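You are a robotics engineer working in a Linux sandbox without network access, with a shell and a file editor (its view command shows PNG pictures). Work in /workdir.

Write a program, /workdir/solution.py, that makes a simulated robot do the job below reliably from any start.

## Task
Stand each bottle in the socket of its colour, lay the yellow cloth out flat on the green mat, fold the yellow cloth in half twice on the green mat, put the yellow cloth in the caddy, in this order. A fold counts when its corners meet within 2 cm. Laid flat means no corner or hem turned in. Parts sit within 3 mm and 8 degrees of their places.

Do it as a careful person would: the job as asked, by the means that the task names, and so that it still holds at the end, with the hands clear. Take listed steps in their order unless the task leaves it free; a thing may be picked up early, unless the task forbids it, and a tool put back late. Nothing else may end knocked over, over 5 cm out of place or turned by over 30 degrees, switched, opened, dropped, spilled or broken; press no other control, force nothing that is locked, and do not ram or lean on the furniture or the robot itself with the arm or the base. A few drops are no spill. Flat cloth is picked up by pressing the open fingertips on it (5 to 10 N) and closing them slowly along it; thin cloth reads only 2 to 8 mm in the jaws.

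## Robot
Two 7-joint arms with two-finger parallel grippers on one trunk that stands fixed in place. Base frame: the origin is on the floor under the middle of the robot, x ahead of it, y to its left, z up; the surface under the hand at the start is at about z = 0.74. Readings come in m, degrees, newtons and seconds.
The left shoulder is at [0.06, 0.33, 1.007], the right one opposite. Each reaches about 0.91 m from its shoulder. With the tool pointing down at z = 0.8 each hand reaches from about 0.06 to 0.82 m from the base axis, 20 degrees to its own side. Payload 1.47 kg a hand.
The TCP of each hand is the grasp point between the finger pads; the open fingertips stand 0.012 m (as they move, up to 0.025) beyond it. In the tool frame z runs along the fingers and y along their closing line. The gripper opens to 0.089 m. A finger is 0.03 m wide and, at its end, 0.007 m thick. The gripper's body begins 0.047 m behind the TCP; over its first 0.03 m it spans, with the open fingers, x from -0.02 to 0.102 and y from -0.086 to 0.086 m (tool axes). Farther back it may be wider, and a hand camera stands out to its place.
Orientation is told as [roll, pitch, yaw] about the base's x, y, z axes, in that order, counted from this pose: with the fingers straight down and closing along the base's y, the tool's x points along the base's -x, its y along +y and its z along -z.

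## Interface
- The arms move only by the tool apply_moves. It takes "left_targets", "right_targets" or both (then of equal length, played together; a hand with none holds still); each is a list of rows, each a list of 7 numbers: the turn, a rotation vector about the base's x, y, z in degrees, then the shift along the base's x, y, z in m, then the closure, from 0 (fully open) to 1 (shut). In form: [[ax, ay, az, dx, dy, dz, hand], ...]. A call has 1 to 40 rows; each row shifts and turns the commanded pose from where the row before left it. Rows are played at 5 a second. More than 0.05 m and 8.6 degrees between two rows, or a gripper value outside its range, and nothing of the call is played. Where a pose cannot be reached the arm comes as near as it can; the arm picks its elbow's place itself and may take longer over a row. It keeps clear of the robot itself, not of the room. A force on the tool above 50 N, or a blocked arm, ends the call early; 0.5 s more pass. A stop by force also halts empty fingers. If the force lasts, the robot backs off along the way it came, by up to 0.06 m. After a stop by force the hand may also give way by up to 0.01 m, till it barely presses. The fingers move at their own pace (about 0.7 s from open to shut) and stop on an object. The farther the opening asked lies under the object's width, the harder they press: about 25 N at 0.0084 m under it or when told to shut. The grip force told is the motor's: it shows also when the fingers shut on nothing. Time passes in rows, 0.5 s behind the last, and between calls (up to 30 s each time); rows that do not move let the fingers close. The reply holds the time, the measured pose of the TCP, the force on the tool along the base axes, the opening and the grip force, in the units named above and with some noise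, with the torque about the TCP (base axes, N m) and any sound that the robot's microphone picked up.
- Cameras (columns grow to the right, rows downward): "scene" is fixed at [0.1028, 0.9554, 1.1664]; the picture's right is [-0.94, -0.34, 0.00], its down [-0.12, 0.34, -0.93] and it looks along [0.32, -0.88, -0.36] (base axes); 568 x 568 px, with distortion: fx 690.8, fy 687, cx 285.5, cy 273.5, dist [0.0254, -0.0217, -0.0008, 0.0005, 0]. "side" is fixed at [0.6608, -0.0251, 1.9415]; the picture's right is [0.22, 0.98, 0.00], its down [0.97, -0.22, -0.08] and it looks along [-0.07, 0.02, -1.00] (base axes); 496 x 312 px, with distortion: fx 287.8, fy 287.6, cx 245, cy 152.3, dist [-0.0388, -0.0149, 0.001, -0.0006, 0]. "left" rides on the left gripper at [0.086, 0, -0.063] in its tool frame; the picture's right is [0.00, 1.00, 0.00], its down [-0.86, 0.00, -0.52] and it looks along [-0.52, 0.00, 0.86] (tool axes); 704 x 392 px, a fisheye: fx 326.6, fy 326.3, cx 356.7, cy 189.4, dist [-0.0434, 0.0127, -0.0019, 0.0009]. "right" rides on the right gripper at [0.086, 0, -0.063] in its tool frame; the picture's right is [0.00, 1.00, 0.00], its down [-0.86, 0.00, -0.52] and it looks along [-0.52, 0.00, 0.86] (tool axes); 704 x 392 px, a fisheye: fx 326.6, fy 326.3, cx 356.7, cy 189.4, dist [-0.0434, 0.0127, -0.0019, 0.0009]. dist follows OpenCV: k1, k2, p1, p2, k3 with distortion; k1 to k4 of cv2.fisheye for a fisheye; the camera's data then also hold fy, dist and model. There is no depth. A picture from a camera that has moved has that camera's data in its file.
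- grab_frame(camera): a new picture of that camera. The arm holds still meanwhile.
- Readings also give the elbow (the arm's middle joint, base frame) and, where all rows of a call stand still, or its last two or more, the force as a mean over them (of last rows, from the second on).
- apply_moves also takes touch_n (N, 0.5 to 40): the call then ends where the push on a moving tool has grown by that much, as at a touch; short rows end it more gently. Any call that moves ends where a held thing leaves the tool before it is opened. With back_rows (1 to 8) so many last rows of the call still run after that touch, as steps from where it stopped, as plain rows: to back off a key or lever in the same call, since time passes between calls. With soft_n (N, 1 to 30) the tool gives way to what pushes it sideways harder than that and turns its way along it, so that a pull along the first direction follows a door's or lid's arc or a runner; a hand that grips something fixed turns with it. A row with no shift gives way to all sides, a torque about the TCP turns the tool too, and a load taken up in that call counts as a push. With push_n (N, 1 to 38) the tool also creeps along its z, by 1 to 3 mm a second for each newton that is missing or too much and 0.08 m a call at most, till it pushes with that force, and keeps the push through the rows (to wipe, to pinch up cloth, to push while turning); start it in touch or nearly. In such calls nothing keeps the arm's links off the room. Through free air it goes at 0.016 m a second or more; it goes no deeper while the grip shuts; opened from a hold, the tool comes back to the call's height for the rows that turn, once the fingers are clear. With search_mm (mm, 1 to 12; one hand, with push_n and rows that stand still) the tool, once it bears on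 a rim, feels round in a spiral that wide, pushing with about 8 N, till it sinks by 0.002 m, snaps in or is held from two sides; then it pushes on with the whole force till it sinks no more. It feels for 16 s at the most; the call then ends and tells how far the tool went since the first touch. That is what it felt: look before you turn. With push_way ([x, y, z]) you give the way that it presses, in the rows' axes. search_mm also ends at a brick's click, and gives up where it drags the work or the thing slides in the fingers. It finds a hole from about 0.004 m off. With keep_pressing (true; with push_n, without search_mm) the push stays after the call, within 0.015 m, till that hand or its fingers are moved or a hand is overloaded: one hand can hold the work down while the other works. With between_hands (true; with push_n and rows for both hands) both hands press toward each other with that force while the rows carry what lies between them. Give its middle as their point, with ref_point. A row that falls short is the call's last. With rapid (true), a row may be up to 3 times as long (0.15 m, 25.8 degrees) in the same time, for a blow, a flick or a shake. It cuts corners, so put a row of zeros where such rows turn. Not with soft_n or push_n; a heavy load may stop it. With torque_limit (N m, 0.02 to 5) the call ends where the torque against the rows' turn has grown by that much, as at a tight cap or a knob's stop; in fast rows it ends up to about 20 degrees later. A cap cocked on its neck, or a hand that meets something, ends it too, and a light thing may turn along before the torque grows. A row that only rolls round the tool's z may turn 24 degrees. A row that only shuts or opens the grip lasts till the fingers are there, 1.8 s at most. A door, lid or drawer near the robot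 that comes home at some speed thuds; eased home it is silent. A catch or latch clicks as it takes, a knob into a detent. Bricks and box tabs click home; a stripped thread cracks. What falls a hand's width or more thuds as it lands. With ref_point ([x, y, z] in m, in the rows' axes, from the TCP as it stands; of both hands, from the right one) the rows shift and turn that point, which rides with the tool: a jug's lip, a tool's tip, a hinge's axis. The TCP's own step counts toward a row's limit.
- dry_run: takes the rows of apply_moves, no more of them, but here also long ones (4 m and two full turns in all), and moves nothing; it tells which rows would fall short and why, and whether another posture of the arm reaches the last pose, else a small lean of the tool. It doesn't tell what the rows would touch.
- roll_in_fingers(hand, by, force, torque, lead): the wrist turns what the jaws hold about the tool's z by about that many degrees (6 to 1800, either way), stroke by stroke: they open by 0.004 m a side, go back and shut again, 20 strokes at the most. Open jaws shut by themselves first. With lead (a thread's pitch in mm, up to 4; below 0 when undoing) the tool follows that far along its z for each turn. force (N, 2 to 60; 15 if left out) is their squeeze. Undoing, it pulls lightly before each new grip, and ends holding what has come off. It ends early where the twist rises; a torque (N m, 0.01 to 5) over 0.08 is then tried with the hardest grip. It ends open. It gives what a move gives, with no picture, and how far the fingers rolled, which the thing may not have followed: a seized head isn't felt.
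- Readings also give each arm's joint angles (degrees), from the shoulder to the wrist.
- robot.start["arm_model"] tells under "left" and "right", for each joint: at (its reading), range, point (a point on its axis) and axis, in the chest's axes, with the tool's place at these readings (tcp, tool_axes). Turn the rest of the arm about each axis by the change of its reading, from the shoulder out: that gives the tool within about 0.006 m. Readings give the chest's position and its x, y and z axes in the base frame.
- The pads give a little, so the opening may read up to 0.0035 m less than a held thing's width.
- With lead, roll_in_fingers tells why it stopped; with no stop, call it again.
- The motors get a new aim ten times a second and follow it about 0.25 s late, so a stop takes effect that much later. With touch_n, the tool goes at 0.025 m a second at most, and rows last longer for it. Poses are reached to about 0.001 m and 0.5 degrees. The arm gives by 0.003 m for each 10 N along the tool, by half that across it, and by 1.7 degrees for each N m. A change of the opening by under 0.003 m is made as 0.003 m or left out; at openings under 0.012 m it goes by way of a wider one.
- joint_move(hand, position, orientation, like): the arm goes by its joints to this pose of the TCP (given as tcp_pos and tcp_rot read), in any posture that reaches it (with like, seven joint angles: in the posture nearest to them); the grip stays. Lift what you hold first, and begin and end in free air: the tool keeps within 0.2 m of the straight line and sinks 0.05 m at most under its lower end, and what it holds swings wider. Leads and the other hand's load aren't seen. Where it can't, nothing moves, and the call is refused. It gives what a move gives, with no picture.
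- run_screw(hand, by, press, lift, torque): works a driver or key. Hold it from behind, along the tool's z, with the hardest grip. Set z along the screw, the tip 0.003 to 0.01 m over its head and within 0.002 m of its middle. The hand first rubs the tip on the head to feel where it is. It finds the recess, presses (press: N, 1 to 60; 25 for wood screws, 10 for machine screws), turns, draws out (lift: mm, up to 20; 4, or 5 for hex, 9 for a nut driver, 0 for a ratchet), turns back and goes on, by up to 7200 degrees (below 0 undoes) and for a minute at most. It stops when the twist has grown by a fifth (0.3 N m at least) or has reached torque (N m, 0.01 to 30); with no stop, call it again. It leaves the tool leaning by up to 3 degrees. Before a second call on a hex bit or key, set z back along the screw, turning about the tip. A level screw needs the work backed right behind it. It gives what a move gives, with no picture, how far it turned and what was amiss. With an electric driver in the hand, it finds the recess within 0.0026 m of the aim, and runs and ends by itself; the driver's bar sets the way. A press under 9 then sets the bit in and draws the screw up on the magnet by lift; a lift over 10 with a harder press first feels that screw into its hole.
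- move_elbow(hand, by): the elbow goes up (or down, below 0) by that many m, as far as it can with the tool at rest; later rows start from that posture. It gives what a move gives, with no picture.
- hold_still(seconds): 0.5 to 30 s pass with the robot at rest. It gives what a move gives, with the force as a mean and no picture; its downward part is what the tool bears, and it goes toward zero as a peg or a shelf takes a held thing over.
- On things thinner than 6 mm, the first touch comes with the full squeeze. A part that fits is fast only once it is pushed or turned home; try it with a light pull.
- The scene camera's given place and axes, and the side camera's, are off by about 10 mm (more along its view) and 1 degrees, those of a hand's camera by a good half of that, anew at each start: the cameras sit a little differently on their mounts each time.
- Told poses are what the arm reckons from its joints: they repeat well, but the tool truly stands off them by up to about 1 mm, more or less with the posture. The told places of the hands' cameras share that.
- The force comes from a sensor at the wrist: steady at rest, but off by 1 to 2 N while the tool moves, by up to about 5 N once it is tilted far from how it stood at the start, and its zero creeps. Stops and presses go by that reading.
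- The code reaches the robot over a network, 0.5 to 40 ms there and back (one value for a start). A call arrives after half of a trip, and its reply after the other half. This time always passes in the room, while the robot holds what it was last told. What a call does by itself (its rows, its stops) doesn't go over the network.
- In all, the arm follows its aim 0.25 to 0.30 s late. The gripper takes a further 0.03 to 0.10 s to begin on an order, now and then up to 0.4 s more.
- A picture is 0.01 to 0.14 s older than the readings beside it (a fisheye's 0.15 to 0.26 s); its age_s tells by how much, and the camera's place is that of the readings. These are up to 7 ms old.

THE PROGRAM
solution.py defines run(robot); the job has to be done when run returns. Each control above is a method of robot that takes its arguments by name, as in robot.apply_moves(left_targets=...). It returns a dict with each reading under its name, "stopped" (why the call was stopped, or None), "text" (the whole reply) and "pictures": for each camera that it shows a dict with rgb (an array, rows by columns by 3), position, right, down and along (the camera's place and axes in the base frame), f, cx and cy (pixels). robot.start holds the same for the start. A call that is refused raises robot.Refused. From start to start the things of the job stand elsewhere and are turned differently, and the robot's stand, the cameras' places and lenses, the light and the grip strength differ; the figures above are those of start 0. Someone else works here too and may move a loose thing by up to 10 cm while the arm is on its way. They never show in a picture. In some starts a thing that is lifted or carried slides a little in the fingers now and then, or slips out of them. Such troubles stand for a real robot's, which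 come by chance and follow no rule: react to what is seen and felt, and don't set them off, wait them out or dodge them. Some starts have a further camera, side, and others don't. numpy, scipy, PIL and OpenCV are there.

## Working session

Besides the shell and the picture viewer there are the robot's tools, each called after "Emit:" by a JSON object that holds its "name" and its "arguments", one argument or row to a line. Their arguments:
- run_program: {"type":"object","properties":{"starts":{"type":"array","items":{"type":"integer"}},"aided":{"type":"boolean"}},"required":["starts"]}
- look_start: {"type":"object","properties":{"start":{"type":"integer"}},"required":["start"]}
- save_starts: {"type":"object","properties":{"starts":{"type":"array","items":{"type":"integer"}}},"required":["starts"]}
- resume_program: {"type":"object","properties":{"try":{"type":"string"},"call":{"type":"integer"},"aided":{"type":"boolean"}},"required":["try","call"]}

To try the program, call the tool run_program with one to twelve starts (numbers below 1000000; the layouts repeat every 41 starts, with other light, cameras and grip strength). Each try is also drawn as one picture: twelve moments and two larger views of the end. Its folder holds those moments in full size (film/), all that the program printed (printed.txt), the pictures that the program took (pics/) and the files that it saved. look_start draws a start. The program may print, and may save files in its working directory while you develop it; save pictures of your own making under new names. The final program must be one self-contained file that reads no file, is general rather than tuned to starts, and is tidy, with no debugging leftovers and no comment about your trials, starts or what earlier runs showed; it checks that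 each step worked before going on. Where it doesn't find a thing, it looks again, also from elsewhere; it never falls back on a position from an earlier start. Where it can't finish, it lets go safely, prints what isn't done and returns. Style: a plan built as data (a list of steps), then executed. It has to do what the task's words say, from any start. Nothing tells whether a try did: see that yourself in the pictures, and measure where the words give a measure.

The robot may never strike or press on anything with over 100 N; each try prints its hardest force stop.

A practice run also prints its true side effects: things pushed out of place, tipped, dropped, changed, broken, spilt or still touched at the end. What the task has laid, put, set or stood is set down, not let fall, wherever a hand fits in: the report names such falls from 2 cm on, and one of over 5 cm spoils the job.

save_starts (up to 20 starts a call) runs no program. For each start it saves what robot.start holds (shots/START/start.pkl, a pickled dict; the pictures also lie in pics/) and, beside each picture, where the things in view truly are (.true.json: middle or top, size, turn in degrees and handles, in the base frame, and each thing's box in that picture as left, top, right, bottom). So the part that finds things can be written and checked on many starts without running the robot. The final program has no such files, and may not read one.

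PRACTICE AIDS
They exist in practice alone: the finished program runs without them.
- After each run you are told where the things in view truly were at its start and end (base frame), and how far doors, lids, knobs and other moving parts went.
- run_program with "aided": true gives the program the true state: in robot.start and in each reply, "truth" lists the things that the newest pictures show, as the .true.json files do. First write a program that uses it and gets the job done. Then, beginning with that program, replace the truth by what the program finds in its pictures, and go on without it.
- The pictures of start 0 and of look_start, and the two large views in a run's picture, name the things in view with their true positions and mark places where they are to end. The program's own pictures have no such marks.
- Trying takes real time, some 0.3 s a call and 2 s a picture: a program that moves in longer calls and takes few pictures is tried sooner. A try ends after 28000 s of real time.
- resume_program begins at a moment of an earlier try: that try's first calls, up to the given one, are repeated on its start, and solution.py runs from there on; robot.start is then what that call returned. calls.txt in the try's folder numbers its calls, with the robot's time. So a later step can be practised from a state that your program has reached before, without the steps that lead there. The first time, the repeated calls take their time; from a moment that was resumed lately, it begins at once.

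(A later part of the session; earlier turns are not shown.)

Emit:
{"name": "run_program", "arguments": {
  "starts": [132,133,134,135,136,137,138,139,140,141,142,143],
  "aided": true
}}

```text
start 132: the program ran to its end; ended at 594 s after 322 calls; force stops 0; side effects: none; picture: runs/126_start132/film.png
truly, at the start (base frame, m): bike wash bottle middle [0.368, -0.117, 0.803], turned -110.0 degrees; wet lube bottle middle [0.36, -0.039, 0.799], turned -97.0 degrees; chain cleaner bottle middle [0.37, 0.035, 0.798], turned -84.0 degrees; dry lube bottle middle [0.472, 0.037, 0.799], turned -70.0 degrees; frame polish bottle middle [0.465, -0.035, 0.794], turned -70.0 degrees; tyre sealant bottle middle [0.474, -0.115, 0.801], turned -70.0 degrees; yellow cloth middle [0.53, 0.347, 0.764], its own corners [[0.528, 0.196, 0.748], [0.522, 0.344, 0.741], [0.491, 0.457, 0.745], [0.565, 0.316, 0.769]], 19% lying open; green mat top [0.56, 0.125, 0.74], turned -90.0 degrees; caddy top [0.425, -0.041, 0.744], turned -90.0 degrees; folded red jersey middle [0.455, -0.375, 0.771], turned -89.0 degrees; folded red jersey middle [0.465, -0.371, 0.75], turned -91.0 degrees; care caddy middle [0.46, -0.075, 0.755], turned -90.0 degrees; red junior jersey middle [0.773, 0.349, 0.772], its own corners (two of the hem, then the upper outer ends) [[0.694, 0.345, 0.741], [0.766, 0.353, 0.741], [0.822, 0.251, 0.741], [0.718, 0.426, 0.741]], the middle of its top edge [0.857, 0.327, 0.745], 21% lying open
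truly, at the end (base frame, m): bike wash bottle middle [0.571, 0.043, 0.803], turned -110.0 degrees; wet lube bottle middle [0.571, -0.033, 0.799], turned -97.0 degrees; chain cleaner bottle middle [0.57, -0.11, 0.798], turned -84.0 degrees; dry lube bottle middle [0.569, -0.195, 0.799], turned -70.0 degrees; frame polish bottle middle [0.475, -0.195, 0.794], turned -70.0 degrees; tyre sealant bottle middle [0.375, -0.194, 0.801], turned -70.0 degrees; yellow cloth middle [0.494, 0.345, 0.742], its own corners [[0.378, 0.472, 0.753], [0.379, 0.472, 0.748], [0.666, 0.353, 0.743], [0.666, 0.353, 0.745]], 52% lying open; green mat top [0.56, 0.125, 0.74], turned -90.0 degrees; caddy top [0.425, -0.041, 0.744], turned -90.0 degrees; new bearing middle [0.588, 0.613, 0.762], turned -90.0 degrees; scrap tin middle [0.675, 0.575, 0.754], turned -90.0 degrees; care caddy middle [0.46, -0.075, 0.755], turned -90.0 degrees
# look 24 stand_bottle A0.18 |0.19 z 8 1 5 29 t244
# look 26 spread(3?,0) A0.86 |0.82 z 1 10 1 1 t285
# TROUBLE flatten the fingers missed the cloth t301
# look 28 spread(2,1) A0.91 box 273 278 304 328 f22 s10 |0.87 z 1 10 2 1 t314
# look 30 spread(2,1) A1.01 box 310 310 311 316 f18 s21 |0.97 z 15 11 1 1 d 295 296 413 442 t348
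# look 32 draw_back A1.02 box 312 313 314 314 f19 s20 |0.98 z 8 11 1 1 d 296 303 417 448 t364
# look 34 iron A1.04 box 312 313 314 317 f4 s16 |1.00 z 8 8 1 1 d 312 312 436 448 t387
# look 36 pull_square A1.04 box 311 313 314 317 f4 s9 |1.00 z 9 7 1 1 d 311 312 438 445 t409
# look 38 pull_square A1.04 box 308 311 314 320 f4 s11 |0.99 z 11 7 1 1 d 310 312 438 446 t426
# look 40 pull_square A1.04 box 313 313 315 318 f5 s4 |1.00 z 10 7 1 1 d 313 313 441 445 t443
# look 42 fold_first A0.53 box 158 159 313 315 f4 s1 |0.53 z 13 8 3 5 d 2 5 xy 0 1 t488
# look 44 turn_strip A0.52 box 157 157 315 317 f3 s6 ax-22 r-9 |0.52 z 14 8 3 4 d 1 6 xy 1 1 t514
# look 46 turn_strip A0.52 box 156 157 316 317 f3 s3 ax-22 r-8 |0.52 z 13 8 3 4 d 1 5 xy 1 1 t532
# look 48 turn_strip A0.53 box 157 157 316 318 f4 s3 ax-22 r-9 |0.52 z 13 8 3 4 d 1 5 xy 1 1 t553
# look 50 turn_strip A0.53 box 156 158 315 318 f3 s0 ax-22 r-6 |0.52 z 13 8 3 5 d 2 5 xy 0 1 t576
# look 52 turn_strip A0.53 box 157 158 315 318 f3 s0 ax-22 r-6 |0.52 z 13 8 3 5 d 2 5 xy 0 1 t593
Not done: turn the folded strip
Not done: fold the cloth in half again
Not done: even out the corners
Not done: put the caddy back in its place
Not done: put the cloth in the caddy
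# real 966

start 133: the program ran to its end; ended at 804 s after 418 calls; force stops 0; side effects: none; picture: runs/126_start133/film.png
truly, at the start (base frame, m): bike wash bottle middle [0.399, -0.006, 0.803], turned -112.0 degrees; wet lube bottle middle [0.395, 0.072, 0.799], turned -100.0 degrees; chain cleaner bottle middle [0.408, 0.145, 0.798], turned -87.0 degrees; dry lube bottle middle [0.51, 0.142, 0.799], turned -73.0 degrees; frame polish bottle middle [0.5, 0.071, 0.794], turned -73.0 degrees; tyre sealant bottle middle [0.505, -0.009, 0.801], turned -73.0 degrees; yellow cloth middle [0.495, 0.326, 0.759], its own corners [[0.518, 0.193, 0.741], [0.522, 0.33, 0.741], [0.385, 0.42, 0.741], [0.606, 0.359, 0.741]], 32% lying open; green mat top [0.56, 0.125, 0.74], turned -90.0 degrees; caddy top [0.46, 0.067, 0.744], turned -93.0 degrees; care caddy middle [0.493, 0.031, 0.755], turned -93.0 degrees; folded red jersey middle [0.455, -0.375, 0.771], turned -89.0 degrees; folded red jersey middle [0.465, -0.37, 0.75], turned -91.0 degrees
truly, at the end (base frame, m): bike wash bottle middle [0.607, 0.039, 0.803], turned -112.0 degrees; wet lube bottle middle [0.604, -0.036, 0.799], turned -100.0 degrees; chain cleaner bottle middle [0.601, -0.114, 0.798], turned -87.0 degrees; dry lube bottle middle [0.597, -0.198, 0.799], turned -83.0 degrees; frame polish bottle middle [0.502, -0.195, 0.794], turned -73.0 degrees; tyre sealant bottle middle [0.402, -0.19, 0.801], turned -73.0 degrees; yellow cloth middle [0.498, 0.308, 0.742], its own corners [[0.646, 0.159, 0.752], [0.35, 0.149, 0.741], [0.34, 0.465, 0.741], [0.648, 0.466, 0.741]], 97% lying open; green mat top [0.56, 0.125, 0.74], turned -90.0 degrees; caddy top [0.458, -0.038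, 0.744], turned -93.0 degrees; new bearing middle [0.588, 0.613, 0.762], turned -90.0 degrees; care caddy middle [0.492, -0.074, 0.755], turned -93.0 degrees; scrap tin middle [0.675, 0.575, 0.754], turned -90.0 degrees
# TROUBLE stand_bottle the white bottle slid in the fingers t118
# TROUBLE stand_bottle the white bottle slid in the fingers t250
# look 28 stand_bottle A0.32 |0.32 z 1 1 1 1 t293
# look 32 make_room A0.32 |0.32 z 1 1 1 1 t323
# look 34 spread(3,2) A1.02 box 312 313 313 313 f20 s8 |0.99 z 1 3 4 26 d 295 299 411 447 t365
# look 36 draw_back A1.03 box 312 314 315 316 f16 s8 |0.99 z 1 3 3 22 d 303 305 421 449 t380
# look 38 iron A1.04 box 314 315 315 316 f5 s3 |1.00 z 1 3 2 17 d 310 312 433 449 t402
# look 40 fold_first A0.53 box 158 159 317 319 f5 s2 |0.53 z 2 5 1 1 d 4 8 xy 4 7 t441
# look 42 turn_strip A0.53 box 157 158 316 318 f4 s0 ax-27 r-3 |0.52 z 2 5 1 1 d 5 8 xy 4 6 t464
# look 44 turn_strip A0.53 box 157 158 317 319 f3 s5 ax-23 r11 |0.52 z 2 5 1 1 d 4 8 xy 4 6 t484
# pinched 6.1 from 50
# pinched 4.2 from 50
# lifted share 0.00 z 72 73
# pinched 2.3 from 50
# look 47 fold_second A0.27 box 160 162 162 164 f9 s9 |0.27 z 2 4 9 1 D10 1,-1 4,-2 -3,3 -2,-1 t544
# look 49 even_out A0.27 box 157 160 162 166 f12 s4 |0.27 z 2 3 5 1 D13 -2,-3 3,-1 4,6 -5,-2 t577
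# look 53 put_caddy_back A0.27 box 157 161 161 166 f12 s5 |0.27 z 2 3 5 1 D13 -2,-3 3,-1 4,6 -5,-2 t607
# pinched 6.5 from 50
# look 57 stow A0.27 box 141 159 169 189 f20 s13 |0.26 z 5 5 5 5 D98 11,8 11,17 12,31 -34,-55 t646
# look 61 make_room A0.28 |0.26 z 5 5 5 5 t678
# look 63 shake_out A0.29 |0.30 z 1 1 1 30 t711
# look 65 spread(2?,3?) A0.65 |0.63 z 1 1 1 21 t754
# look 67 spread(3,0) A1.01 box 307 308 312 318 f7 s4 |0.97 z 12 1 1 1 d 296 307 433 435 t804
Not done: lay the cloth out flat
Not done: pull the cloth square
Not done: fold the cloth in half
Not done: turn the folded strip
Not done: fold the cloth in half again
Not done: even out the corners
Not done: put the caddy back in its place
Not done: put the cloth in the caddy
# real 1408

start 134: the program ran to its end; ended at 805 s after 383 calls; force stops 0; side effects: none; picture: runs/126_start134/film.png
truly, at the start (base frame, m): bike wash bottle middle [0.345, -0.081, 0.803], turned -118.0 degrees; wet lube bottle middle [0.349, -0.002, 0.799], turned -106.0 degrees; chain cleaner bottle middle [0.369, 0.069, 0.798], turned -93.0 degrees; dry lube bottle middle [0.471, 0.056, 0.799], turned -79.0 degrees; frame polish bottle middle [0.453, -0.014, 0.794], turned -79.0 degrees; tyre sealant bottle middle [0.45, -0.094, 0.801], turned -79.0 degrees; yellow cloth middle [0.494, 0.226, 0.759], its own corners [[0.526, 0.11, 0.741], [0.522, 0.229, 0.741], [0.371, 0.315, 0.741], [0.597, 0.242, 0.741]], 31% lying open; green mat top [0.56, 0.025, 0.74], turned -90.0 degrees; caddy top [0.412, -0.014, 0.744], turned -99.0 degrees; care caddy middle [0.442, -0.053, 0.755], turned -99.0 degrees; folded red jersey middle [0.455, -0.475, 0.771], turned -89.0 degrees; folded red jersey middle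 [0.465, -0.47, 0.75], turned -91.0 degrees; red junior jersey middle [0.773, 0.25, 0.772], its own corners (two of the hem, then the upper outer ends) [[0.694, 0.245, 0.741], [0.766, 0.254, 0.741], [0.822, 0.151, 0.741], [0.718, 0.326, 0.741]], the middle of its top edge [0.857, 0.227, 0.745], 21% lying open
truly, at the end (base frame, m): bike wash bottle middle [0.568, -0.074, 0.803], turned -115.0 degrees; wet lube bottle middle [0.556, -0.149, 0.799], turned -101.0 degrees; chain cleaner bottle middle [0.544, -0.225, 0.798], turned -89.0 degrees; dry lube bottle middle [0.532, -0.309, 0.799], turned -79.0 degrees; frame polish bottle middle [0.438, -0.295, 0.794], turned -76.0 degrees; tyre sealant bottle middle [0.339, -0.28, 0.801], turned -80.0 degrees; yellow cloth middle [0.522, 0.195, 0.754], its own corners [[0.405, 0.218, 0.746], [0.478, 0.162, 0.76], [0.545, 0.338, 0.75], [0.429, 0.214, 0.741]], 31% lying open; green mat top [0.56, 0.025, 0.74], turned -90.0 degrees; caddy top [0.411, -0.135, 0.744], turned -99.0 degrees; new bearing middle [0.588, 0.513, 0.762], turned -90.0 degrees; care caddy middle [0.44, -0.174, 0.755], turned -99.0 degrees; scrap tin middle [0.675, 0.475, 0.754], turned -90.0 degrees
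# TROUBLE stand_bottle the blue bottle slid in the fingers t214
# TROUBLE stand_bottle the orange bottle slid in the fingers t288
# look 28 stand_bottle A0.31 |0.31 z 1 1 1 1 t363
# look 32 make_room A0.31 |0.31 z 1 1 1 1 t399
# look 34 spread(2,3) A1.01 box 309 309 310 315 f18 s14 |0.97 z 2 1 1 1 d 295 298 414 439 t450
# look 36 draw_back A1.03 box 313 314 314 314 f13 s13 |0.99 z 2 1 1 1 d 298 309 424 446 t467
# look 38 iron A1.04 box 311 313 315 319 f6 s11 |0.99 z 2 1 1 1 d 308 309 436 445 t485
# look 40 pull_square A1.04 box 314 314 315 318 f5 s6 |1.00 z 2 1 1 1 d 309 312 441 443 t501
# look 42 fold_first A0.53 box 158 159 314 317 f5 s0 |0.50 z 11 8 7 5 d 3 6 xy 1 3 t539
# look 44 turn_strip A0.49 box 150 164 279 322 f17 s22 ax-22 r-15 |0.48 z 11 6 6 4 d 4 7 xy 1 4 t562
# look 46 shake_out A0.27 |0.27 z 1 3 1 39 t588
# look 48 spread(0?,2?) A0.51 |0.51 z 1 5 1 3 t637
# look 50 spread(0,1) A1.01 box 306 310 310 318 f17 s15 |0.96 z 12 10 1 2 d 290 295 410 437 t676
# look 52 draw_back A1.03 box 312 314 315 316 f19 s13 |0.99 z 11 10 1 2 d 293 303 417 441 t691
# look 54 iron A1.04 box 312 312 317 317 f8 s7 |1.00 z 11 7 1 2 d 303 307 429 440 t710
# look 56 pull_square A1.04 box 314 315 316 317 f9 s5 |1.00 z 10 7 1 1 d 304 308 435 437 t724
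# look 58 fold_first A0.53 box 158 159 314 318 f6 s1 |0.50 z 1 9 10 5 d 6 8 xy 4 8 t756
# look 60 turn_strip A0.49 box 149 162 280 320 f19 s19 ax-21 r-18 |0.48 z 1 8 9 7 d 6 7 xy 4 6 t779
# look 62 shake_out A0.31 |0.31 z 6 20 10 1 t805
Not done: lay the cloth out flat
Not done: pull the cloth square
Not done: fold the cloth in half
Not done: turn the folded strip
Not done: fold the cloth in half again
Not done: even out the corners
Not done: put the caddy back in its place
Not done: put the cloth in the caddy
# real 1413

start 135: the program ran to its end; ended at 537 s after 301 calls; force stops 0; side effects: none; picture: runs/126_start135/film.png
truly, at the start (base frame, m): bike wash bottle middle [0.487, -0.087, 0.803], turned -17.0 degrees; wet lube bottle middle [0.409, -0.099, 0.799], turned -4.0 degrees; chain cleaner bottle middle [0.335, -0.092, 0.798], turned 9.0 degrees; dry lube bottle middle [0.328, 0.009, 0.799], turned 23.0 degrees; frame polish bottle middle [0.4, 0.006, 0.794], turned 23.0 degrees; tyre sealant bottle middle [0.479, 0.019, 0.801], turned 23.0 degrees; yellow cloth middle [0.495, 0.326, 0.759], its own corners [[0.512, 0.181, 0.741], [0.522, 0.33, 0.741], [0.385, 0.42, 0.741], [0.606, 0.359, 0.741]], 32% lying open; green mat top [0.56, 0.125, 0.74], turned -90.0 degrees; caddy top [0.408, -0.034, 0.744], turned 3.0 degrees; folded red jersey middle [0.455, -0.375, 0.771], turned -89.0 degrees; folded red jersey middle [0.465, -0.37, 0.75], turned -91.0 degrees; care caddy middle [0.44, 0.003, 0.755], turned 3.0 degrees
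truly, at the end (base frame, m): bike wash bottle middle [0.313, 0.044, 0.803], turned -17.0 degrees; wet lube bottle middle [0.389, 0.048, 0.799], turned -4.0 degrees; chain cleaner bottle middle [0.467, 0.052, 0.798], turned 9.0 degrees; dry lube bottle middle [0.551, 0.058, 0.799], turned 23.0 degrees; frame polish bottle middle [0.556, -0.038, 0.794], turned 23.0 degrees; tyre sealant bottle middle [0.563, -0.138, 0.801], turned 24.0 degrees; yellow cloth middle [0.477, 0.321, 0.741], its own corners [[0.309, 0.171, 0.741], [0.616, 0.166, 0.749], [0.642, 0.468, 0.741], [0.339, 0.481, 0.762]], 100% lying open; green mat top [0.56, 0.125, 0.74], turned -90.0 degrees; caddy top [0.406, -0.096, 0.744], turned 3.0 degrees; new bearing middle [0.588, 0.613, 0.762], turned -90.0 degrees; scrap tin middle [0.675, 0.575, 0.754], turned -90.0 degrees; care caddy middle [0.438, -0.059, 0.755], turned 3.0 degrees; short black stem middle [0.78, 0.623, 0.778], turned 0.0 degrees
# look 24 stand_bottle A0.32 |0.32 z 1 1 1 1 t237
# look 28 make_room A0.32 |0.32 z 1 1 1 1 t264
# look 30 spread(3,2) A1.02 box 308 313 314 315 f25 s17 |0.99 z 1 3 1 22 d 282 293 393 450 t309
# look 34+ draw_back A1.02 box 310 312 315 316 f24 s17 |0.98 z 1 3 1 22 d 283 296 395 451 t325
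# look 36 iron A1.03 box 313 314 314 316 f20 s11 |0.99 z 1 3 1 25 d 294 302 411 451 t347
# look 38 iron A1.04 box 313 315 316 316 f12 s10 |1.00 z 1 3 1 25 d 305 309 426 450 t370
# look 40 spread(2,1) A1.02 box 306 307 315 322 f16 s7 |0.97 z 1 8 10 22 d 291 296 411 440 t420
# look 44+ draw_back A1.04 box 313 315 316 318 f13 s11 |1.00 z 1 9 1 22 d 301 304 417 447 t449
# look 46 iron A1.05 box 313 314 319 320 f8 s9 |1.00 z 1 7 1 22 d 304 311 432 447 t470
# look 48 flatten A1.05 box 312 315 317 320 f8 s9 |1.00 z 1 7 1 22 d 304 311 432 447 t472
# look 50 spread(2,1) A1.02 box 308 312 312 321 f14 s6 |0.98 z 1 8 1 22 d 296 300 414 440 t514
# look 52 draw_back A1.05 box 314 315 316 319 f14 s6 |1.00 z 1 9 1 22 d 303 304 420 446 t537
Not done: lay the cloth out flat
Not done: pull the cloth square
Not done: fold the cloth in half
Not done: turn the folded strip
Not done: fold the cloth in half again
Not done: even out the corners
Not done: put the caddy back in its place
Not done: put the cloth in the caddy
# real 852

start 136: the program ran to its end; ended at 586 s after 304 calls; force stops 0; side effects: none; picture: runs/126_start136/film.png
truly, at the start (base frame, m): bike wash bottle middle [0.368, -0.117, 0.803], turned -110.0 degrees; wet lube bottle middle [0.36, -0.039, 0.799], turned -97.0 degrees; chain cleaner bottle middle [0.37, 0.035, 0.798], turned -84.0 degrees; dry lube bottle middle [0.472, 0.037, 0.799], turned -70.0 degrees; frame polish bottle middle [0.465, -0.035, 0.794], turned -70.0 degrees; tyre sealant bottle middle [0.474, -0.115, 0.801], turned -70.0 degrees; yellow cloth middle [0.524, 0.317, 0.761], its own corners [[0.558, 0.201, 0.741], [0.548, 0.315, 0.741], [0.408, 0.442, 0.741], [0.594, 0.307, 0.741]], 30% lying open; green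 mat top [0.56, 0.125, 0.74], turned -90.0 degrees; caddy top [0.425, -0.041, 0.744], turned -90.0 degrees; care caddy middle [0.46, -0.075, 0.755], turned -90.0 degrees; folded red jersey middle [0.455, -0.375, 0.771], turned -89.0 degrees; folded red jersey middle [0.465, -0.371, 0.75], turned -91.0 degrees
truly, at the end (base frame, m): bike wash bottle middle [0.57, 0.042, 0.803], turned -110.0 degrees; wet lube bottle middle [0.571, -0.033, 0.799], turned -146.0 degrees; chain cleaner bottle middle [0.57, -0.112, 0.798], turned -84.0 degrees; dry lube bottle middle [0.57, -0.196, 0.799], turned -69.0 degrees; frame polish bottle middle [0.475, -0.195, 0.794], turned -69.0 degrees; tyre sealant bottle middle [0.374, -0.195, 0.801], turned -69.0 degrees; yellow cloth middle [0.498, 0.34, 0.742], its own corners [[0.39, 0.471, 0.746], [0.391, 0.474, 0.741], [0.673, 0.339, 0.741], [0.67, 0.338, 0.743]], 52% lying open; green mat top [0.56, 0.125, 0.74], turned -90.0 degrees; caddy top [0.425, -0.041, 0.744], turned -90.0 degrees; new bearing middle [0.588, 0.613, 0.762], turned -90.0 degrees; scrap tin middle [0.675, 0.575, 0.754], turned -90.0 degrees; care caddy middle [0.46, -0.075, 0.755], turned -90.0 degrees
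# TROUBLE stand_bottle the green bottle slid in the fingers t235
# look 26 stand_bottle A0.30 |0.30 z 1 1 1 1 t272
# look 28 spread(2,0?) A0.35 |0.34 z 1 18 1 1 t308
# look 30 spread(2?,0) A0.46 |0.46 z 1 2 1 1 t351
# look 32 spread(2?,3) A1.01 box 306 311 311 317 f16 s13 |0.97 z 1 20 17 1 d 287 290 412 427 t389
# look 34 draw_back A1.03 box 311 314 315 316 f16 s4 |0.99 z 1 20 16 1 d 289 300 419 433 t404
# look 36 iron A1.03 box 310 314 315 315 f7 s6 |0.99 z 1 14 11 1 d 308 310 435 444 t442
# look 38 pull_square A1.04 box 313 315 316 316 f6 s5 |1.00 z 1 14 12 1 d 309 311 441 441 t457
# look 40 fold_first A0.52 box 158 159 313 315 f5 s2 |0.51 z 7 1 1 3 d 3 7 xy 3 4 t485
# look 42 turn_strip A0.52 box 155 157 314 319 f4 s3 ax-26 r-18 |0.51 z 6 1 1 3 d 4 6 xy 3 3 t511
# look 44 turn_strip A0.53 box 156 157 318 319 f4 s0 ax-25 r-14 |0.52 z 6 1 1 3 d 4 6 xy 3 4 t528
# look 46 turn_strip A0.53 box 157 158 318 318 f3 s1 ax-25 r-13 |0.52 z 6 1 1 3 d 4 6 xy 3 3 t546
# look 48 turn_strip A0.52 box 155 157 318 318 f4 s1 ax-25 r-14 |0.52 z 6 1 1 3 d 4 6 xy 3 3 t563
# look 50 turn_strip A0.53 box 156 157 318 318 f4 s1 ax-25 r-13 |0.52 z 6 1 1 3 d 4 6 xy 3 3 t585
Not done: turn the folded strip
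Not done: fold the cloth in half again
Not done: even out the corners
Not done: put the caddy back in its place
Not done: put the cloth in the caddy
# real 1067

start 137: the program ran to its end; ended at 663 s after 353 calls; force stops 0; side effects: none; picture: runs/126_start137/film.png
truly, at the start (base frame, m): bike wash bottle middle [0.368, -0.117, 0.803], turned -110.0 degrees; wet lube bottle middle [0.36, -0.039, 0.799], turned -97.0 degrees; chain cleaner bottle middle [0.37, 0.035, 0.798], turned -84.0 degrees; dry lube bottle middle [0.472, 0.037, 0.799], turned -70.0 degrees; frame polish bottle middle [0.465, -0.035, 0.794], turned -70.0 degrees; tyre sealant bottle middle [0.474, -0.115, 0.801], turned -70.0 degrees; yellow cloth middle [0.529, 0.298, 0.761], its own corners [[0.558, 0.168, 0.741], [0.533, 0.295, 0.741], [0.419, 0.411, 0.741], [0.618, 0.308, 0.741]], 29% lying open; green mat top [0.56, 0.125, 0.74], turned -90.0 degrees; caddy top [0.425, -0.041, 0.744], turned -90.0 degrees; folded red jersey middle [0.455, -0.375, 0.771], turned -89.0 degrees; folded red jersey middle [0.465, -0.371, 0.75], turned -91.0 degrees; care caddy middle [0.46, -0.075, 0.755], turned -90.0 degrees
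truly, at the end (base frame, m): bike wash bottle middle [0.571, 0.043, 0.803], turned -110.0 degrees; wet lube bottle middle [0.57, -0.032, 0.799], turned -97.0 degrees; chain cleaner bottle middle [0.57, -0.111, 0.798], turned -84.0 degrees; dry lube bottle middle [0.57, -0.194, 0.799], turned -70.0 degrees; frame polish bottle middle [0.476, -0.194, 0.794], turned -70.0 degrees; tyre sealant bottle middle [0.374, -0.196, 0.801], turned -70.0 degrees; yellow cloth middle [0.495, 0.341, 0.742], its own corners [[0.666, 0.342, 0.756], [0.665, 0.346, 0.741], [0.384, 0.475, 0.741], [0.386, 0.472, 0.743]], 51% lying open; green mat top [0.56, 0.125, 0.74], turned -90.0 degrees; caddy top [0.425, -0.041, 0.744], turned -90.0 degrees; new bearing middle [0.588, 0.613, 0.762], turned -90.0 degrees; scrap tin middle [0.675, 0.575, 0.754], turned -90.0 degrees; care caddy middle [0.46, -0.075, 0.755], turned -90.0 degrees
# look 24 stand_bottle A0.28 |0.29 z 1 1 1 1 t242
# look 26 spread(2,0) A0.51 |0.50 z 1 7 1 1 t296
# look 28 spread(1,0?) A0.73 |0.72 z 8 9 1 3 t340
# look 30 spread(0?,3?) A0.79 |0.76 z 3 3 1 2 t381
# look 32 spread(1,2) A1.02 box 312 312 314 316 f20 s2 |0.99 z 2 17 9 1 d 283 298 415 431 t423
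# look 36+ draw_back A1.03 box 312 315 315 317 f20 s3 |0.99 z 2 17 8 1 d 288 300 419 435 t439
# look 38 iron A1.04 box 313 314 316 318 f8 s5 |1.00 z 2 15 6 1 d 308 310 437 445 t474
# look 40 pull_square A1.04 box 312 314 315 316 f7 s8 |1.00 z 6 15 6 1 d 308 309 432 449 t496
# look 42 pull_square A1.05 box 315 315 316 316 f7 s5 |1.00 z 5 15 5 1 d 309 309 440 446 t519
# look 44 fold_first A0.53 box 156 160 315 316 f4 s0 |0.50 z 15 1 1 3 d 4 14 xy 2 4 t563
# look 46 turn_strip A0.52 box 157 158 313 317 f5 s1 ax-24 r-8 |0.51 z 16 1 1 3 d 4 16 xy 4 4 t586
# look 48 turn_strip A0.52 box 157 157 313 317 f5 s0 ax-24 r-8 |0.51 z 16 1 1 3 d 4 16 xy 4 4 t607
# look 50 turn_strip A0.52 box 157 158 313 316 f5 s1 ax-24 r-8 |0.51 z 16 1 1 3 d 4 16 xy 4 4 t625
# look 52 turn_strip A0.52 box 157 158 313 317 f6 s0 ax-24 r-8 |0.51 z 16 1 1 3 d 4 16 xy 4 4 t642
# look 54 turn_strip A0.52 box 157 157 314 318 f5 s1 ax-24 r-8 |0.51 z 16 1 1 3 d 4 16 xy 4 4 t662
Not done: turn the folded strip
Not done: fold the cloth in half again
Not done: even out the corners
Not done: put the caddy back in its place
Not done: put the cloth in the caddy
# real 1139

start 138: the program ran to its end; ended at 805 s after 415 calls; force stops 0; side effects: none; picture: runs/126_start138/film.png
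truly, at the start (base frame, m): bike wash bottle middle [0.368, -0.117, 0.803], turned -110.0 degrees; wet lube bottle middle [0.36, -0.039, 0.799], turned -97.0 degrees; chain cleaner bottle middle [0.37, 0.035, 0.798], turned -84.0 degrees; dry lube bottle middle [0.472, 0.037, 0.799], turned -70.0 degrees; frame polish bottle middle [0.465, -0.035, 0.794], turned -70.0 degrees; tyre sealant bottle middle [0.474, -0.115, 0.801], turned -70.0 degrees; yellow cloth middle [0.482, 0.352, 0.758], its own corners [[0.503, 0.206, 0.741], [0.501, 0.352, 0.741], [0.369, 0.461, 0.741], [0.581, 0.38, 0.741]], 30% lying open; green mat top [0.56, 0.125, 0.74], turned -90.0 degrees; caddy top [0.425, -0.041, 0.744], turned -90.0 degrees; care caddy middle [0.46, -0.075, 0.755], turned -90.0 degrees; folded red jersey middle [0.455, -0.375, 0.771], turned -89.0 degrees; folded red jersey middle [0.465, -0.371, 0.75], turned -91.0 degrees
truly, at the end (base frame, m): bike wash bottle middle [0.57, 0.043, 0.803], turned -105.0 degrees; wet lube bottle middle [0.57, -0.034, 0.799], turned -97.0 degrees; chain cleaner bottle middle [0.569, -0.111, 0.798], turned -88.0 degrees; dry lube bottle middle [0.57, -0.196, 0.799], turned -71.0 degrees; frame polish bottle middle [0.475, -0.195, 0.794], turned -70.0 degrees; tyre sealant bottle middle [0.375, -0.194, 0.801], turned -70.0 degrees; yellow cloth middle [0.538, 0.321, 0.757], its own corners [[0.5, 0.3, 0.741], [0.51, 0.265, 0.76], [0.515, 0.323, 0.799], [0.448, 0.293, 0.741]], 24% lying open; green mat top [0.56, 0.125, 0.74], turned -90.0 degrees; caddy top [0.425, -0.041, 0.744], turned -90.0 degrees; new bearing middle [0.588, 0.613, 0.762], turned -90.0 degrees; care caddy middle [0.46, -0.075, 0.755], turned -90.0 degrees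; scrap tin middle [0.675, 0.575, 0.754], turned -90.0 degrees
# TROUBLE stand_bottle the white bottle slid in the fingers t124
# TROUBLE stand_bottle the blue bottle slid in the fingers t194
# look 28 stand_bottle A0.30 |0.30 z 1 1 1 1 t287
# look 30 spread(2,0) A0.52 |0.51 z 3 1 7 2 t334
# look 32 spread(1,0) A1.00 box 301 311 311 316 f11 s8 |0.97 z 13 10 10 1 d 293 294 417 427 t374
# look 34 draw_back A1.03 box 310 312 314 316 f11 s7 |0.99 z 13 10 9 1 d 295 302 424 433 t390
# look 36 iron A1.04 box 312 314 315 315 f5 s6 |1.00 z 10 11 10 1 d 310 311 437 443 t423
# look 38 pull_square A1.05 box 314 315 317 317 f5 s2 |1.00 z 10 11 10 1 d 311 314 442 443 t439
# look 40 fold_first A0.53 box 157 159 316 317 f4 s2 |0.52 z 1 1 13 4 d 5 14 xy 4 6 t481
# look 42 turn_strip A0.53 box 157 158 316 317 f3 s2 ax-19 r0 |0.52 z 1 1 14 4 d 5 14 xy 4 6 t506
# pinched 6.5 from 50
# pinched 2.9 from 50
# lifted share 0.00 z 72 75
# pinched 2.3 from 50
# look 45 fold_second A0.27 box 155 158 162 162 f11 s7 |0.26 z 17 1 8 12 D19 -1,-4 -2,6 -3,2 7,-4 t571
# look 47 even_out A0.27 box 157 158 161 162 f9 s6 |0.26 z 10 1 5 9 D14 1,6 -4,1 -3,-1 6,-6 t604
# pinched 5.2 from 50
# look 51 stow A0.28 box 155 156 170 176 f15 s24 |0.26 z 7 5 5 5 D105 13,52 -14,-49 -27,-14 28,11 t649
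# look 53 shake_out A0.24 |0.25 z 1 1 1 1 t684
# TROUBLE flatten the cloth slipped from the fingers t706
# look 55 spread(0,1?) A0.16 |0.17 z 3 11 1 1 t728
# TROUBLE flatten the cloth slipped from the fingers t754
# look 57 spread(0?,2?) A0.21 |0.22 z 21 8 1 1 t777
# look 59 shake_out A0.24 |0.24 z 1 20 59 1 t804
Not done: lay the cloth out flat
Not done: pull the cloth square
Not done: fold the cloth in half
Not done: turn the folded strip
Not done: fold the cloth in half again
Not done: even out the corners
Not done: put the caddy back in its place
Not done: put the cloth in the caddy
# real 1592

start 139: the program ran to its end; ended at 595 s after 318 calls; force stops 0; side effects: none; picture: runs/126_start139/film.png
truly, at the start (base frame, m): bike wash bottle middle [0.368, -0.117, 0.803], turned -110.0 degrees; wet lube bottle middle [0.36, -0.039, 0.799], turned -97.0 degrees; chain cleaner bottle middle [0.37, 0.035, 0.798], turned -84.0 degrees; dry lube bottle middle [0.472, 0.037, 0.799], turned -70.0 degrees; frame polish bottle middle [0.465, -0.035, 0.794], turned -70.0 degrees; tyre sealant bottle middle [0.474, -0.115, 0.801], turned -70.0 degrees; yellow cloth middle [0.479, 0.331, 0.758], its own corners [[0.496, 0.178, 0.746], [0.489, 0.331, 0.741], [0.365, 0.436, 0.741], [0.586, 0.336, 0.741]], 32% lying open; green mat top [0.56, 0.125, 0.74], turned -90.0 degrees; caddy top [0.425, -0.041, 0.744], turned -90.0 degrees; folded red jersey middle [0.455, -0.375, 0.771], turned -89.0 degrees; folded red jersey middle [0.465, -0.371, 0.75], turned -91.0 degrees; care caddy middle [0.46, -0.075, 0.755], turned -90.0 degrees
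truly, at the end (base frame, m): bike wash bottle middle [0.569, 0.042, 0.803], turned -109.0 degrees; wet lube bottle middle [0.571, -0.032, 0.799], turned -97.0 degrees; chain cleaner bottle middle [0.569, -0.111, 0.798], turned -84.0 degrees; dry lube bottle middle [0.57, -0.196, 0.799], turned -70.0 degrees; frame polish bottle middle [0.476, -0.195, 0.794], turned -70.0 degrees; tyre sealant bottle middle [0.375, -0.195, 0.801], turned -70.0 degrees; yellow cloth middle [0.492, 0.324, 0.742], its own corners [[0.666, 0.318, 0.741], [0.4, 0.457, 0.745], [0.392, 0.458, 0.744], [0.663, 0.32, 0.743]], 51% lying open; green mat top [0.56, 0.125, 0.74], turned -90.0 degrees; caddy top [0.425, -0.041, 0.744], turned -90.0 degrees; new bearing middle [0.588, 0.613, 0.762], turned -90.0 degrees; care caddy middle [0.46, -0.075, 0.755], turned -90.0 degrees; scrap tin middle [0.675, 0.575, 0.754], turned -90.0 degrees
# look 24 stand_bottle A0.32 |0.32 z 6 1 1 1 t240
# look 26 spread(3,2) A0.90 |0.86 z 1 4 2 2 t301
# look 28 spread(0,1) A1.04 box 313 314 316 319 f21 s6 |1.00 z 3 11 1 1 d 298 299 422 443 t352
# look 30 draw_back A1.04 box 314 315 316 317 f21 s6 |1.00 z 3 11 1 1 d 301 302 426 445 t375
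# look 32 iron A1.05 box 313 316 316 318 f4 s3 |1.00 z 3 7 1 1 d 314 314 443 450 t405
# look 34 fold_first A0.53 box 158 159 317 319 f4 s5 |0.53 z 1 4 5 3 d 4 5 xy 4 5 t449
# look 36 turn_strip A0.53 box 158 160 316 317 f3 s4 ax-28 r-13 |0.52 z 1 4 4 3 d 5 5 xy 4 5 t473
# look 38 turn_strip A0.53 box 158 159 317 319 f4 s2 ax-26 r-1 |0.52 z 1 4 4 3 d 5 5 xy 4 5 t495
# look 40 turn_strip A0.53 box 158 160 315 321 f3 s1 ax-25 r4 |0.52 z 1 3 4 3 d 4 5 xy 4 5 t514
# pinched 6.7 from 50
# pinched 3.6 from 50
# TROUBLE fold_second an arm fell short of its way t542
# look 42 fold_second A0.52 box 156 161 311 312 f6 s5 |0.51 z 1 5 3 3 d 4 7 xy 4 7 t557
# look 44 turn_strip A0.52 box 156 161 311 313 f5 s4 ax-28 r-1 |0.51 z 1 5 4 3 d 4 8 xy 4 8 t578
# look 46 turn_strip A0.52 box 156 161 311 313 f5 s4 ax-28 r-1 |0.51 z 1 5 4 3 d 4 8 xy 4 8 t594
Not done: turn the folded strip
Not done: fold the cloth in half again
Not done: even out the corners
Not done: put the caddy back in its place
Not done: put the cloth in the caddy
# real 981

start 140: the program ran to its end; ended at 857 s after 480 calls; force stops 0; side effects: none; picture: runs/126_start140/film.png
truly, at the start (base frame, m): bike wash bottle middle [0.519, -0.042, 0.803], turned 71.0 degrees; wet lube bottle middle [0.528, -0.12, 0.799], turned 84.0 degrees; chain cleaner bottle middle [0.52, -0.194, 0.798], turned 97.0 degrees; dry lube bottle middle [0.418, -0.197, 0.799], turned 111.0 degrees; frame polish bottle middle [0.424, -0.125, 0.794], turned 111.0 degrees; tyre sealant bottle middle [0.413, -0.045, 0.801], turned 111.0 degrees; yellow cloth middle [0.495, 0.326, 0.759], its own corners [[0.512, 0.18, 0.741], [0.523, 0.329, 0.741], [0.385, 0.42, 0.741], [0.606, 0.359, 0.741]], 32% lying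 open; green mat top [0.56, 0.125, 0.74], turned -90.0 degrees; caddy top [0.463, -0.119, 0.744], turned 91.0 degrees; folded red jersey middle [0.455, -0.375, 0.771], turned -89.0 degrees; folded red jersey middle [0.465, -0.371, 0.75], turned -91.0 degrees; care caddy middle [0.428, -0.085, 0.755], turned 91.0 degrees
truly, at the end (base frame, m): bike wash bottle middle [0.388, -0.147, 0.803], turned 74.0 degrees; wet lube bottle middle [0.529, -0.12, 0.799], turned 84.0 degrees; chain cleaner bottle middle [0.52, -0.194, 0.798], turned 97.0 degrees; dry lube bottle middle [0.316, 0.033, 0.799], turned 111.0 degrees; frame polish bottle middle [0.411, 0.035, 0.794], turned 111.0 degrees; tyre sealant bottle middle [0.512, 0.036, 0.801], turned 111.0 degrees; yellow cloth middle [0.495, 0.326, 0.759], its own corners [[0.512, 0.18, 0.741], [0.523, 0.329, 0.741], [0.385, 0.42, 0.741], [0.606, 0.359, 0.741]], 32% lying open; green mat top [0.56, 0.125, 0.74], turned -90.0 degrees; caddy top [0.463, -0.118, 0.744], turned 91.0 degrees; care caddy middle [0.428, -0.085, 0.755], turned 91.0 degrees; folded red jersey middle [0.455, -0.375, 0.771], turned -89.0 degrees; folded red jersey middle [0.465, -0.371, 0.75], turned -91.0 degrees
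# TROUBLE survey a bottle is not to be seen ['red', 'purple', 'white', 'blue', 'green']
# TROUBLE survey a bottle is not to be seen ['red', 'purple', 'white', 'blue', 'green']
# TROUBLE stand_bottle the white bottle is not where it was t177
# TROUBLE stand_bottle the white bottle is not where it was t227
# TROUBLE survey a bottle is not to be seen ['red', 'purple', 'white', 'blue', 'green']
# TROUBLE stand_bottle the white bottle is not where it was t325
# TROUBLE stand_bottle the white bottle is not where it was t371
# TROUBLE survey a bottle is not to be seen ['red', 'purple', 'white', 'blue', 'green']
# TROUBLE stand_bottle the white bottle is not where it was t455
# TROUBLE stand_bottle the white bottle is not where it was t508
# TROUBLE survey a bottle is not to be seen ['red', 'purple', 'white', 'blue', 'green']
# TROUBLE stand_bottle the white bottle is not where it was t607
# TROUBLE survey a bottle is not to be seen ['red', 'purple', 'white', 'blue', 'green']
# TROUBLE stand_bottle stopped in row 9 (right hand): the arm was blocked (forearm on somethi t807
# TROUBLE survey stopped in row 3 (right hand): the arm was blocked (forearm on something outside); the commanded pose is now the measured one []
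# TROUBLE survey stopped in row 3 (right hand): the arm was blocked (forearm on something outside); the commanded pose is now the measured one []
Not done: stand each bottle in its socket
Not done: make room for the cloth
Not done: lay the cloth out flat
Not done: pull the cloth square
Not done: fold the cloth in half
Not done: turn the folded strip
Not done: fold the cloth in half again
Not done: even out the corners
Not done: put the caddy back in its place
Not done: put the cloth in the caddy
# real 1091

start 141: the program ran to its end; ended at 657 s after 345 calls; force stops 0; side effects: none; picture: runs/126_start141/film.png
truly, at the start (base frame, m): bike wash bottle middle [0.355, -0.002, 0.803], turned -101.0 degrees; wet lube bottle middle [0.335, 0.074, 0.799], turned -88.0 degrees; chain cleaner bottle middle [0.333, 0.149, 0.798], turned -75.0 degrees; dry lube bottle middle [0.433, 0.166, 0.799], turned -61.0 degrees; frame polish bottle middle [0.438, 0.094, 0.794], turned -61.0 degrees; tyre sealant bottle middle [0.459, 0.017, 0.801], turned -61.0 degrees; yellow cloth middle [0.5, 0.325, 0.763], its own corners [[0.537, 0.241, 0.741], [0.495, 0.328, 0.741], [0.435, 0.35, 0.745], [0.556, 0.325, 0.745]], 21% lying open; green mat top [0.56, 0.125, 0.74], turned -90.0 degrees; caddy top [0.399, 0.082, 0.744], turned -81.0 degrees; care caddy middle [0.439, 0.054, 0.755], turned -81.0 degrees; folded red jersey middle [0.455, -0.375, 0.771], turned -89.0 degrees; folded red jersey middle [0.465, -0.371, 0.75], turned -91.0 degrees
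truly, at the end (base frame, m): bike wash bottle middle [0.53, 0.059, 0.803], turned -100.0 degrees; wet lube bottle middle [0.543, -0.016, 0.799], turned -87.0 degrees; chain cleaner bottle middle [0.555, -0.093, 0.798], turned -74.0 degrees; dry lube bottle middle [0.57, -0.175, 0.799], turned -60.0 degrees; frame polish bottle middle [0.477, -0.192, 0.794], turned -60.0 degrees; tyre sealant bottle middle [0.378, -0.208, 0.801], turned -60.0 degrees; yellow cloth middle [0.491, 0.341, 0.742], its own corners [[0.378, 0.475, 0.746], [0.661, 0.346, 0.741], [0.661, 0.342, 0.753], [0.381, 0.474, 0.746]], 52% lying open; green mat top [0.56, 0.125, 0.74], turned -90.0 degrees; caddy top [0.401, -0.048, 0.744], turned -80.0 degrees; new bearing middle [0.588, 0.613, 0.762], turned -90.0 degrees; scrap tin middle [0.675, 0.575, 0.754], turned -90.0 degrees; care caddy middle [0.441, -0.076, 0.755], turned -80.0 degrees
# look 24 stand_bottle A0.20 |0.21 z 1 1 5 5 t268
# look 28 make_room A0.20 |0.21 z 1 1 5 5 t296
# look 30 spread(2?,0?) A0.38 |0.38 z 1 1 7 1 t340
# look 32 spread(2?,1) A0.75 |0.74 z 1 14 5 2 t381
# look 34 spread(1?,0) A1.01 box 308 310 310 315 f12 s7 |0.97 z 1 13 5 3 d 293 306 425 434 t428
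# look 36 draw_back A1.02 box 310 310 312 318 f12 s6 |0.98 z 1 15 4 3 d 293 308 427 436 t454
# look 38 iron A1.03 box 311 313 313 316 f4 s5 |0.99 z 1 10 2 3 d 310 311 438 447 t488
# look 40 pull_square A1.04 box 311 313 316 318 f5 s3 |1.00 z 1 11 2 2 d 311 313 444 445 t510
# look 42 fold_first A0.53 box 156 161 315 315 f4 s3 |0.53 z 6 1 10 7 d 1 9 xy 1 2 t551
# look 44 turn_strip A0.52 box 157 158 315 318 f7 s0 ax-24 r-8 |0.52 z 6 1 13 6 d 3 13 xy 3 4 t577
# look 46 turn_strip A0.52 box 157 157 315 317 f6 s1 ax-24 r-8 |0.52 z 6 1 13 6 d 3 13 xy 3 4 t598
# look 48 turn_strip A0.52 box 157 157 315 317 f6 s0 ax-24 r-8 |0.52 z 6 1 13 6 d 3 13 xy 3 4 t615
# look 50 turn_strip A0.52 box 157 157 315 317 f7 s0 ax-24 r-8 |0.52 z 6 1 13 6 d 3 13 xy 3 4 t637
# look 52 turn_strip A0.52 box 157 158 315 317 f6 s0 ax-24 r-8 |0.52 z 6 1 13 6 d 3 13 xy 3 4 t656
Not done: turn the folded strip
Not done: fold the cloth in half again
Not done: even out the corners
Not done: put the caddy back in its place
Not done: put the cloth in the caddy
# real 1083

start 142: the program ran to its end; ended at 698 s after 358 calls; force stops 0; side effects: none; picture: runs/126_start142/film.png
truly, at the start (base frame, m): bike wash bottle middle [0.318, -0.217, 0.803], turned -110.0 degrees; wet lube bottle middle [0.31, -0.139, 0.799], turned -97.0 degrees; chain cleaner bottle middle [0.32, -0.065, 0.798], turned -84.0 degrees; dry lube bottle middle [0.422, -0.063, 0.799], turned -70.0 degrees; frame polish bottle middle [0.415, -0.135, 0.794], turned -70.0 degrees; tyre sealant bottle middle [0.424, -0.215, 0.801], turned -70.0 degrees; yellow cloth middle [0.449, 0.246, 0.758], its own corners [[0.466, 0.093, 0.743], [0.447, 0.229, 0.741], [0.354, 0.35, 0.741], [0.551, 0.264, 0.741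]], 31% lying open; green mat top [0.51, 0.025, 0.74], turned -90.0 degrees; caddy top [0.375, -0.141, 0.744], turned -90.0 degrees; folded red jersey middle [0.405, -0.475, 0.771], turned -89.0 degrees; folded red jersey middle [0.415, -0.471, 0.75], turned -91.0 degrees; care caddy middle [0.41, -0.175, 0.755], turned -90.0 degrees; red junior jersey middle [0.723, 0.249, 0.772], its own corners (two of the hem, then the upper outer ends) [[0.644, 0.245, 0.741], [0.716, 0.253, 0.741], [0.772, 0.151, 0.741], [0.668, 0.326, 0.741]], the middle of its top edge [0.807, 0.227, 0.745], 21% lying open
truly, at the end (base frame, m): bike wash bottle middle [0.52, -0.057, 0.803], turned -109.0 degrees; wet lube bottle middle [0.52, -0.133, 0.799], turned -97.0 degrees; chain cleaner bottle middle [0.52, -0.212, 0.798], turned -84.0 degrees; dry lube bottle middle [0.519, -0.295, 0.799], turned -61.0 degrees; frame polish bottle middle [0.425, -0.295, 0.794], turned -70.0 degrees; tyre sealant bottle middle [0.324, -0.294, 0.801], turned -70.0 degrees; yellow cloth middle [0.49, 0.251, 0.744], its own corners [[0.629, 0.289, 0.754], [0.625, 0.287, 0.75], [0.385, 0.378, 0.743], [0.386, 0.378, 0.745]], 47% lying open; green mat top [0.51, 0.025, 0.74], turned -90.0 degrees; caddy top [0.375, -0.141, 0.744], turned -90.0 degrees; new bearing middle [0.538, 0.513, 0.762], turned -90.0 degrees; scrap tin middle [0.625, 0.475, 0.754], turned -90.0 degrees; care caddy middle [0.41, -0.175, 0.755], turned -90.0 degrees; short black stem middle [0.73, 0.523, 0.778], turned 0.0 degrees; red junior jersey middle [0.723, 0.249, 0.772], its own corners (two of the hem, then the upper outer ends) [[0.644, 0.245, 0.741], [0.716, 0.253, 0.741], [0.772, 0.151, 0.741], [0.668, 0.326, 0.741]],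 the middle of its top edge [0.807, 0.227, 0.745], 20% lying open
# TROUBLE stand_bottle the white bottle slid in the fingers t118
# look 26 stand_bottle A0.31 |0.31 z 3 1 1 1 t253
# look 28 spread(2?,3) A1.01 box 306 312 313 314 f11 s19 |0.98 z 2 11 1 1 d 300 303 420 445 t295
# look 32+ draw_back A1.03 box 311 313 313 317 f10 s13 |0.99 z 2 12 1 1 d 304 309 427 448 t315
# look 34 pull_square A1.04 box 314 314 314 317 f11 s4 |0.98 z 2 12 1 2 d 309 310 436 443 t330
# look 36 iron A1.05 box 315 315 315 316 f4 s5 |1.00 z 2 12 1 2 d 313 314 444 446 t351
# look 38 fold_first A0.53 box 158 159 315 319 f4 s1 |0.52 z 8 13 1 1 d 7 13 xy 1 4 t379
# look 40 turn_strip A0.47 box 154 162 264 321 f21 s20 ax-19 r-26 |0.47 z 7 12 1 1 d 6 13 xy 1 6 t404
# look 42 shake_out A0.31 |0.30 z 1 5 1 35 t430
# look 44 spread(0,3?) A0.43 |0.42 z 13 5 1 6 t468
# TROUBLE flatten the cloth slipped from the fingers t491
# look 46 spread(0,2) A0.32 |0.32 z 31 30 7 9 t510
# look 48 spread(1?,0?) A0.77 |0.74 z 10 7 13 2 t549
# look 50 spread(1,2) A1.01 box 308 311 312 315 f18 s9 |0.97 z 5 12 1 1 d 296 300 419 443 t589
# look 52 draw_back A1.03 box 314 315 316 316 f20 s9 |0.99 z 5 12 1 1 d 301 304 424 447 t605
# look 54 iron A1.04 box 314 315 315 317 f8 s6 |1.00 z 5 6 1 1 d 309 309 435 447 t626
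# look 56 pull_square A1.04 box 312 312 316 318 f9 s3 |0.99 z 6 6 1 1 d 308 308 439 443 t642
# look 58 fold_first A0.52 box 158 158 311 316 f4 s2 |0.51 z 14 11 3 5 d 2 5 xy 0 4 t673
# look 60 turn_strip A0.48 box 154 163 270 320 f17 s23 ax-21 r-27 |0.47 z 14 10 3 5 d 2 6 xy 1 4 t698
Not done: lay the cloth out flat
Not done: pull the cloth square
Not done: fold the cloth in half
Not done: turn the folded strip
Not done: fold the cloth in half again
Not done: even out the corners
Not done: put the caddy back in its place
Not done: put the cloth in the caddy
# real 1405

start 143: the program ran to its end; ended at 838 s after 415 calls; force stops 0; side effects: none; picture: runs/126_start143/film.png
truly, at the start (base frame, m): bike wash bottle middle [0.538, 0.152, 0.803], turned 164.0 degrees; wet lube bottle middle [0.615, 0.165, 0.799], turned 177.0 degrees; chain cleaner bottle middle [0.69, 0.16, 0.798], turned -170.0 degrees; dry lube bottle middle [0.699, 0.059, 0.799], turned -156.0 degrees; frame polish bottle middle [0.626, 0.061, 0.794], turned -156.0 degrees; tyre sealant bottle middle [0.547, 0.047, 0.801], turned -156.0 degrees; yellow cloth middle [0.544, 0.33, 0.76], its own corners [[0.581, 0.218, 0.741], [0.575, 0.329, 0.741], [0.422, 0.417, 0.741], [0.648, 0.344, 0.741]], 31% lying open; green mat top [0.61, 0.125, 0.74], turned -90.0 degrees; caddy top [0.618, 0.1, 0.744], turned -176.0 degrees; folded red jersey middle [0.505, -0.374, 0.771], turned -89.0 degrees; folded red jersey middle [0.515, -0.37, 0.75], turned -91.0 degrees; new bearing middle [0.638, 0.613, 0.762], turned -90.0 degrees; care caddy middle [0.586, 0.063, 0.755], turned -176.0 degrees; red steerer sleeve middle [0.64, 0.83, 0.765], turned -90.0 degrees
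truly, at the end (base frame, m): bike wash bottle middle [0.702, -0.168, 0.803], turned 155.0 degrees; wet lube bottle middle [0.627, -0.171, 0.799], turned 175.0 degrees; chain cleaner bottle middle [0.548, -0.173, 0.798], turned -172.0 degrees; dry lube bottle middle [0.464, -0.175, 0.799], turned -158.0 degrees; frame polish bottle middle [0.461, -0.081, 0.794], turned -159.0 degrees; tyre sealant bottle middle [0.458, 0.019, 0.801], turned -158.0 degrees; yellow cloth middle [0.592, 0.254, 0.758], its own corners [[0.576, 0.12, 0.748], [0.512, 0.233, 0.742], [0.501, 0.292, 0.741], [0.622, 0.25, 0.741]], 24% lying open; green mat top [0.61, 0.125, 0.74], turned -90.0 degrees; caddy top [0.614, -0.026, 0.744], turned -178.0 degrees; care caddy middle [0.581, -0.062, 0.755], turned -178.0 degrees; new bearing middle [0.638, 0.613, 0.762], turned -90.0 degrees; scrap tin middle [0.725, 0.575, 0.754], turned -90.0 degrees
# TROUBLE stand_bottle the blue bottle slid in the fingers t156
# look 26 stand_bottle A0.31 |0.31 z 1 1 1 1 t275
# look 30 make_room A0.31 |0.31 z 1 1 1 1 t306
# TROUBLE flatten the fingers missed the cloth t325
# look 32 spread(2,0?) A0.34 |0.33 z 1 1 1 1 t337
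# look 34 spread(2,0) A0.46 |0.47 z 19 1 23 1 t389
# look 36 spread(1,0?) A0.89 |0.86 z 43 10 9 23 t435
# look 38 spread(0,3?) A0.90 |0.85 z 27 10 7 12 t475
# look 40 spread(1,2) A1.01 box 308 312 314 314 f22 s7 |0.97 z 11 15 1 2 d 291 296 415 438 t510
# look 44+ draw_back A1.03 box 312 313 313 315 f21 s8 |0.97 z 10 15 1 3 d 296 297 418 441 t527
# look 46 iron A1.04 box 313 314 315 317 f10 s2 |1.00 z 10 3 1 3 d 305 307 433 442 t552
# look 48 fold_first A0.53 box 157 159 315 318 f8 s4 |0.50 z 18 12 3 4 d 4 12 xy 4 10 t595
# look 50 turn_strip A0.53 box 158 159 316 316 f8 s6 ax-24 r18 |0.51 z 18 12 3 3 d 5 12 xy 5 10 t619
# pinched 6.8 from 50
# pinched 4.3 from 50
# lifted share 0.00 z 64 64
# pinched 5.3 from 50
# look 53 fold_second A0.27 box 157 159 160 160 f6 s4 |0.27 z 11 7 12 11 D16 8,1 -2,3 -7,0 0,-3 t669
# look 55 even_out A0.26 box 156 157 160 160 f4 s1 |0.27 z 9 7 8 9 D11 4,-2 -2,2 0,5 -2,-6 t704
# look 59 put_caddy_back A0.22 box 105 161 164 168 f11 s49 |0.23 z 9 7 8 9 D11 5,-1 -2,2 0,5 -2,-6 t732
# look 63 make_room A0.26 |0.26 z 9 7 9 9 t765
# look 65 shake_out A0.29 |0.30 z 6 7 1 1 t799
# TROUBLE flatten the cloth slipped from the fingers t820
# look 67 spread(2?,3?) A0.23 |0.24 z 8 2 1 1 t837
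Not done: lay the cloth out flat
Not done: pull the cloth square
Not done: fold the cloth in half
Not done: turn the folded strip
Not done: fold the cloth in half again
Not done: even out the corners
Not done: put the caddy back in its place
Not done: put the cloth in the caddy
# real 1591
```

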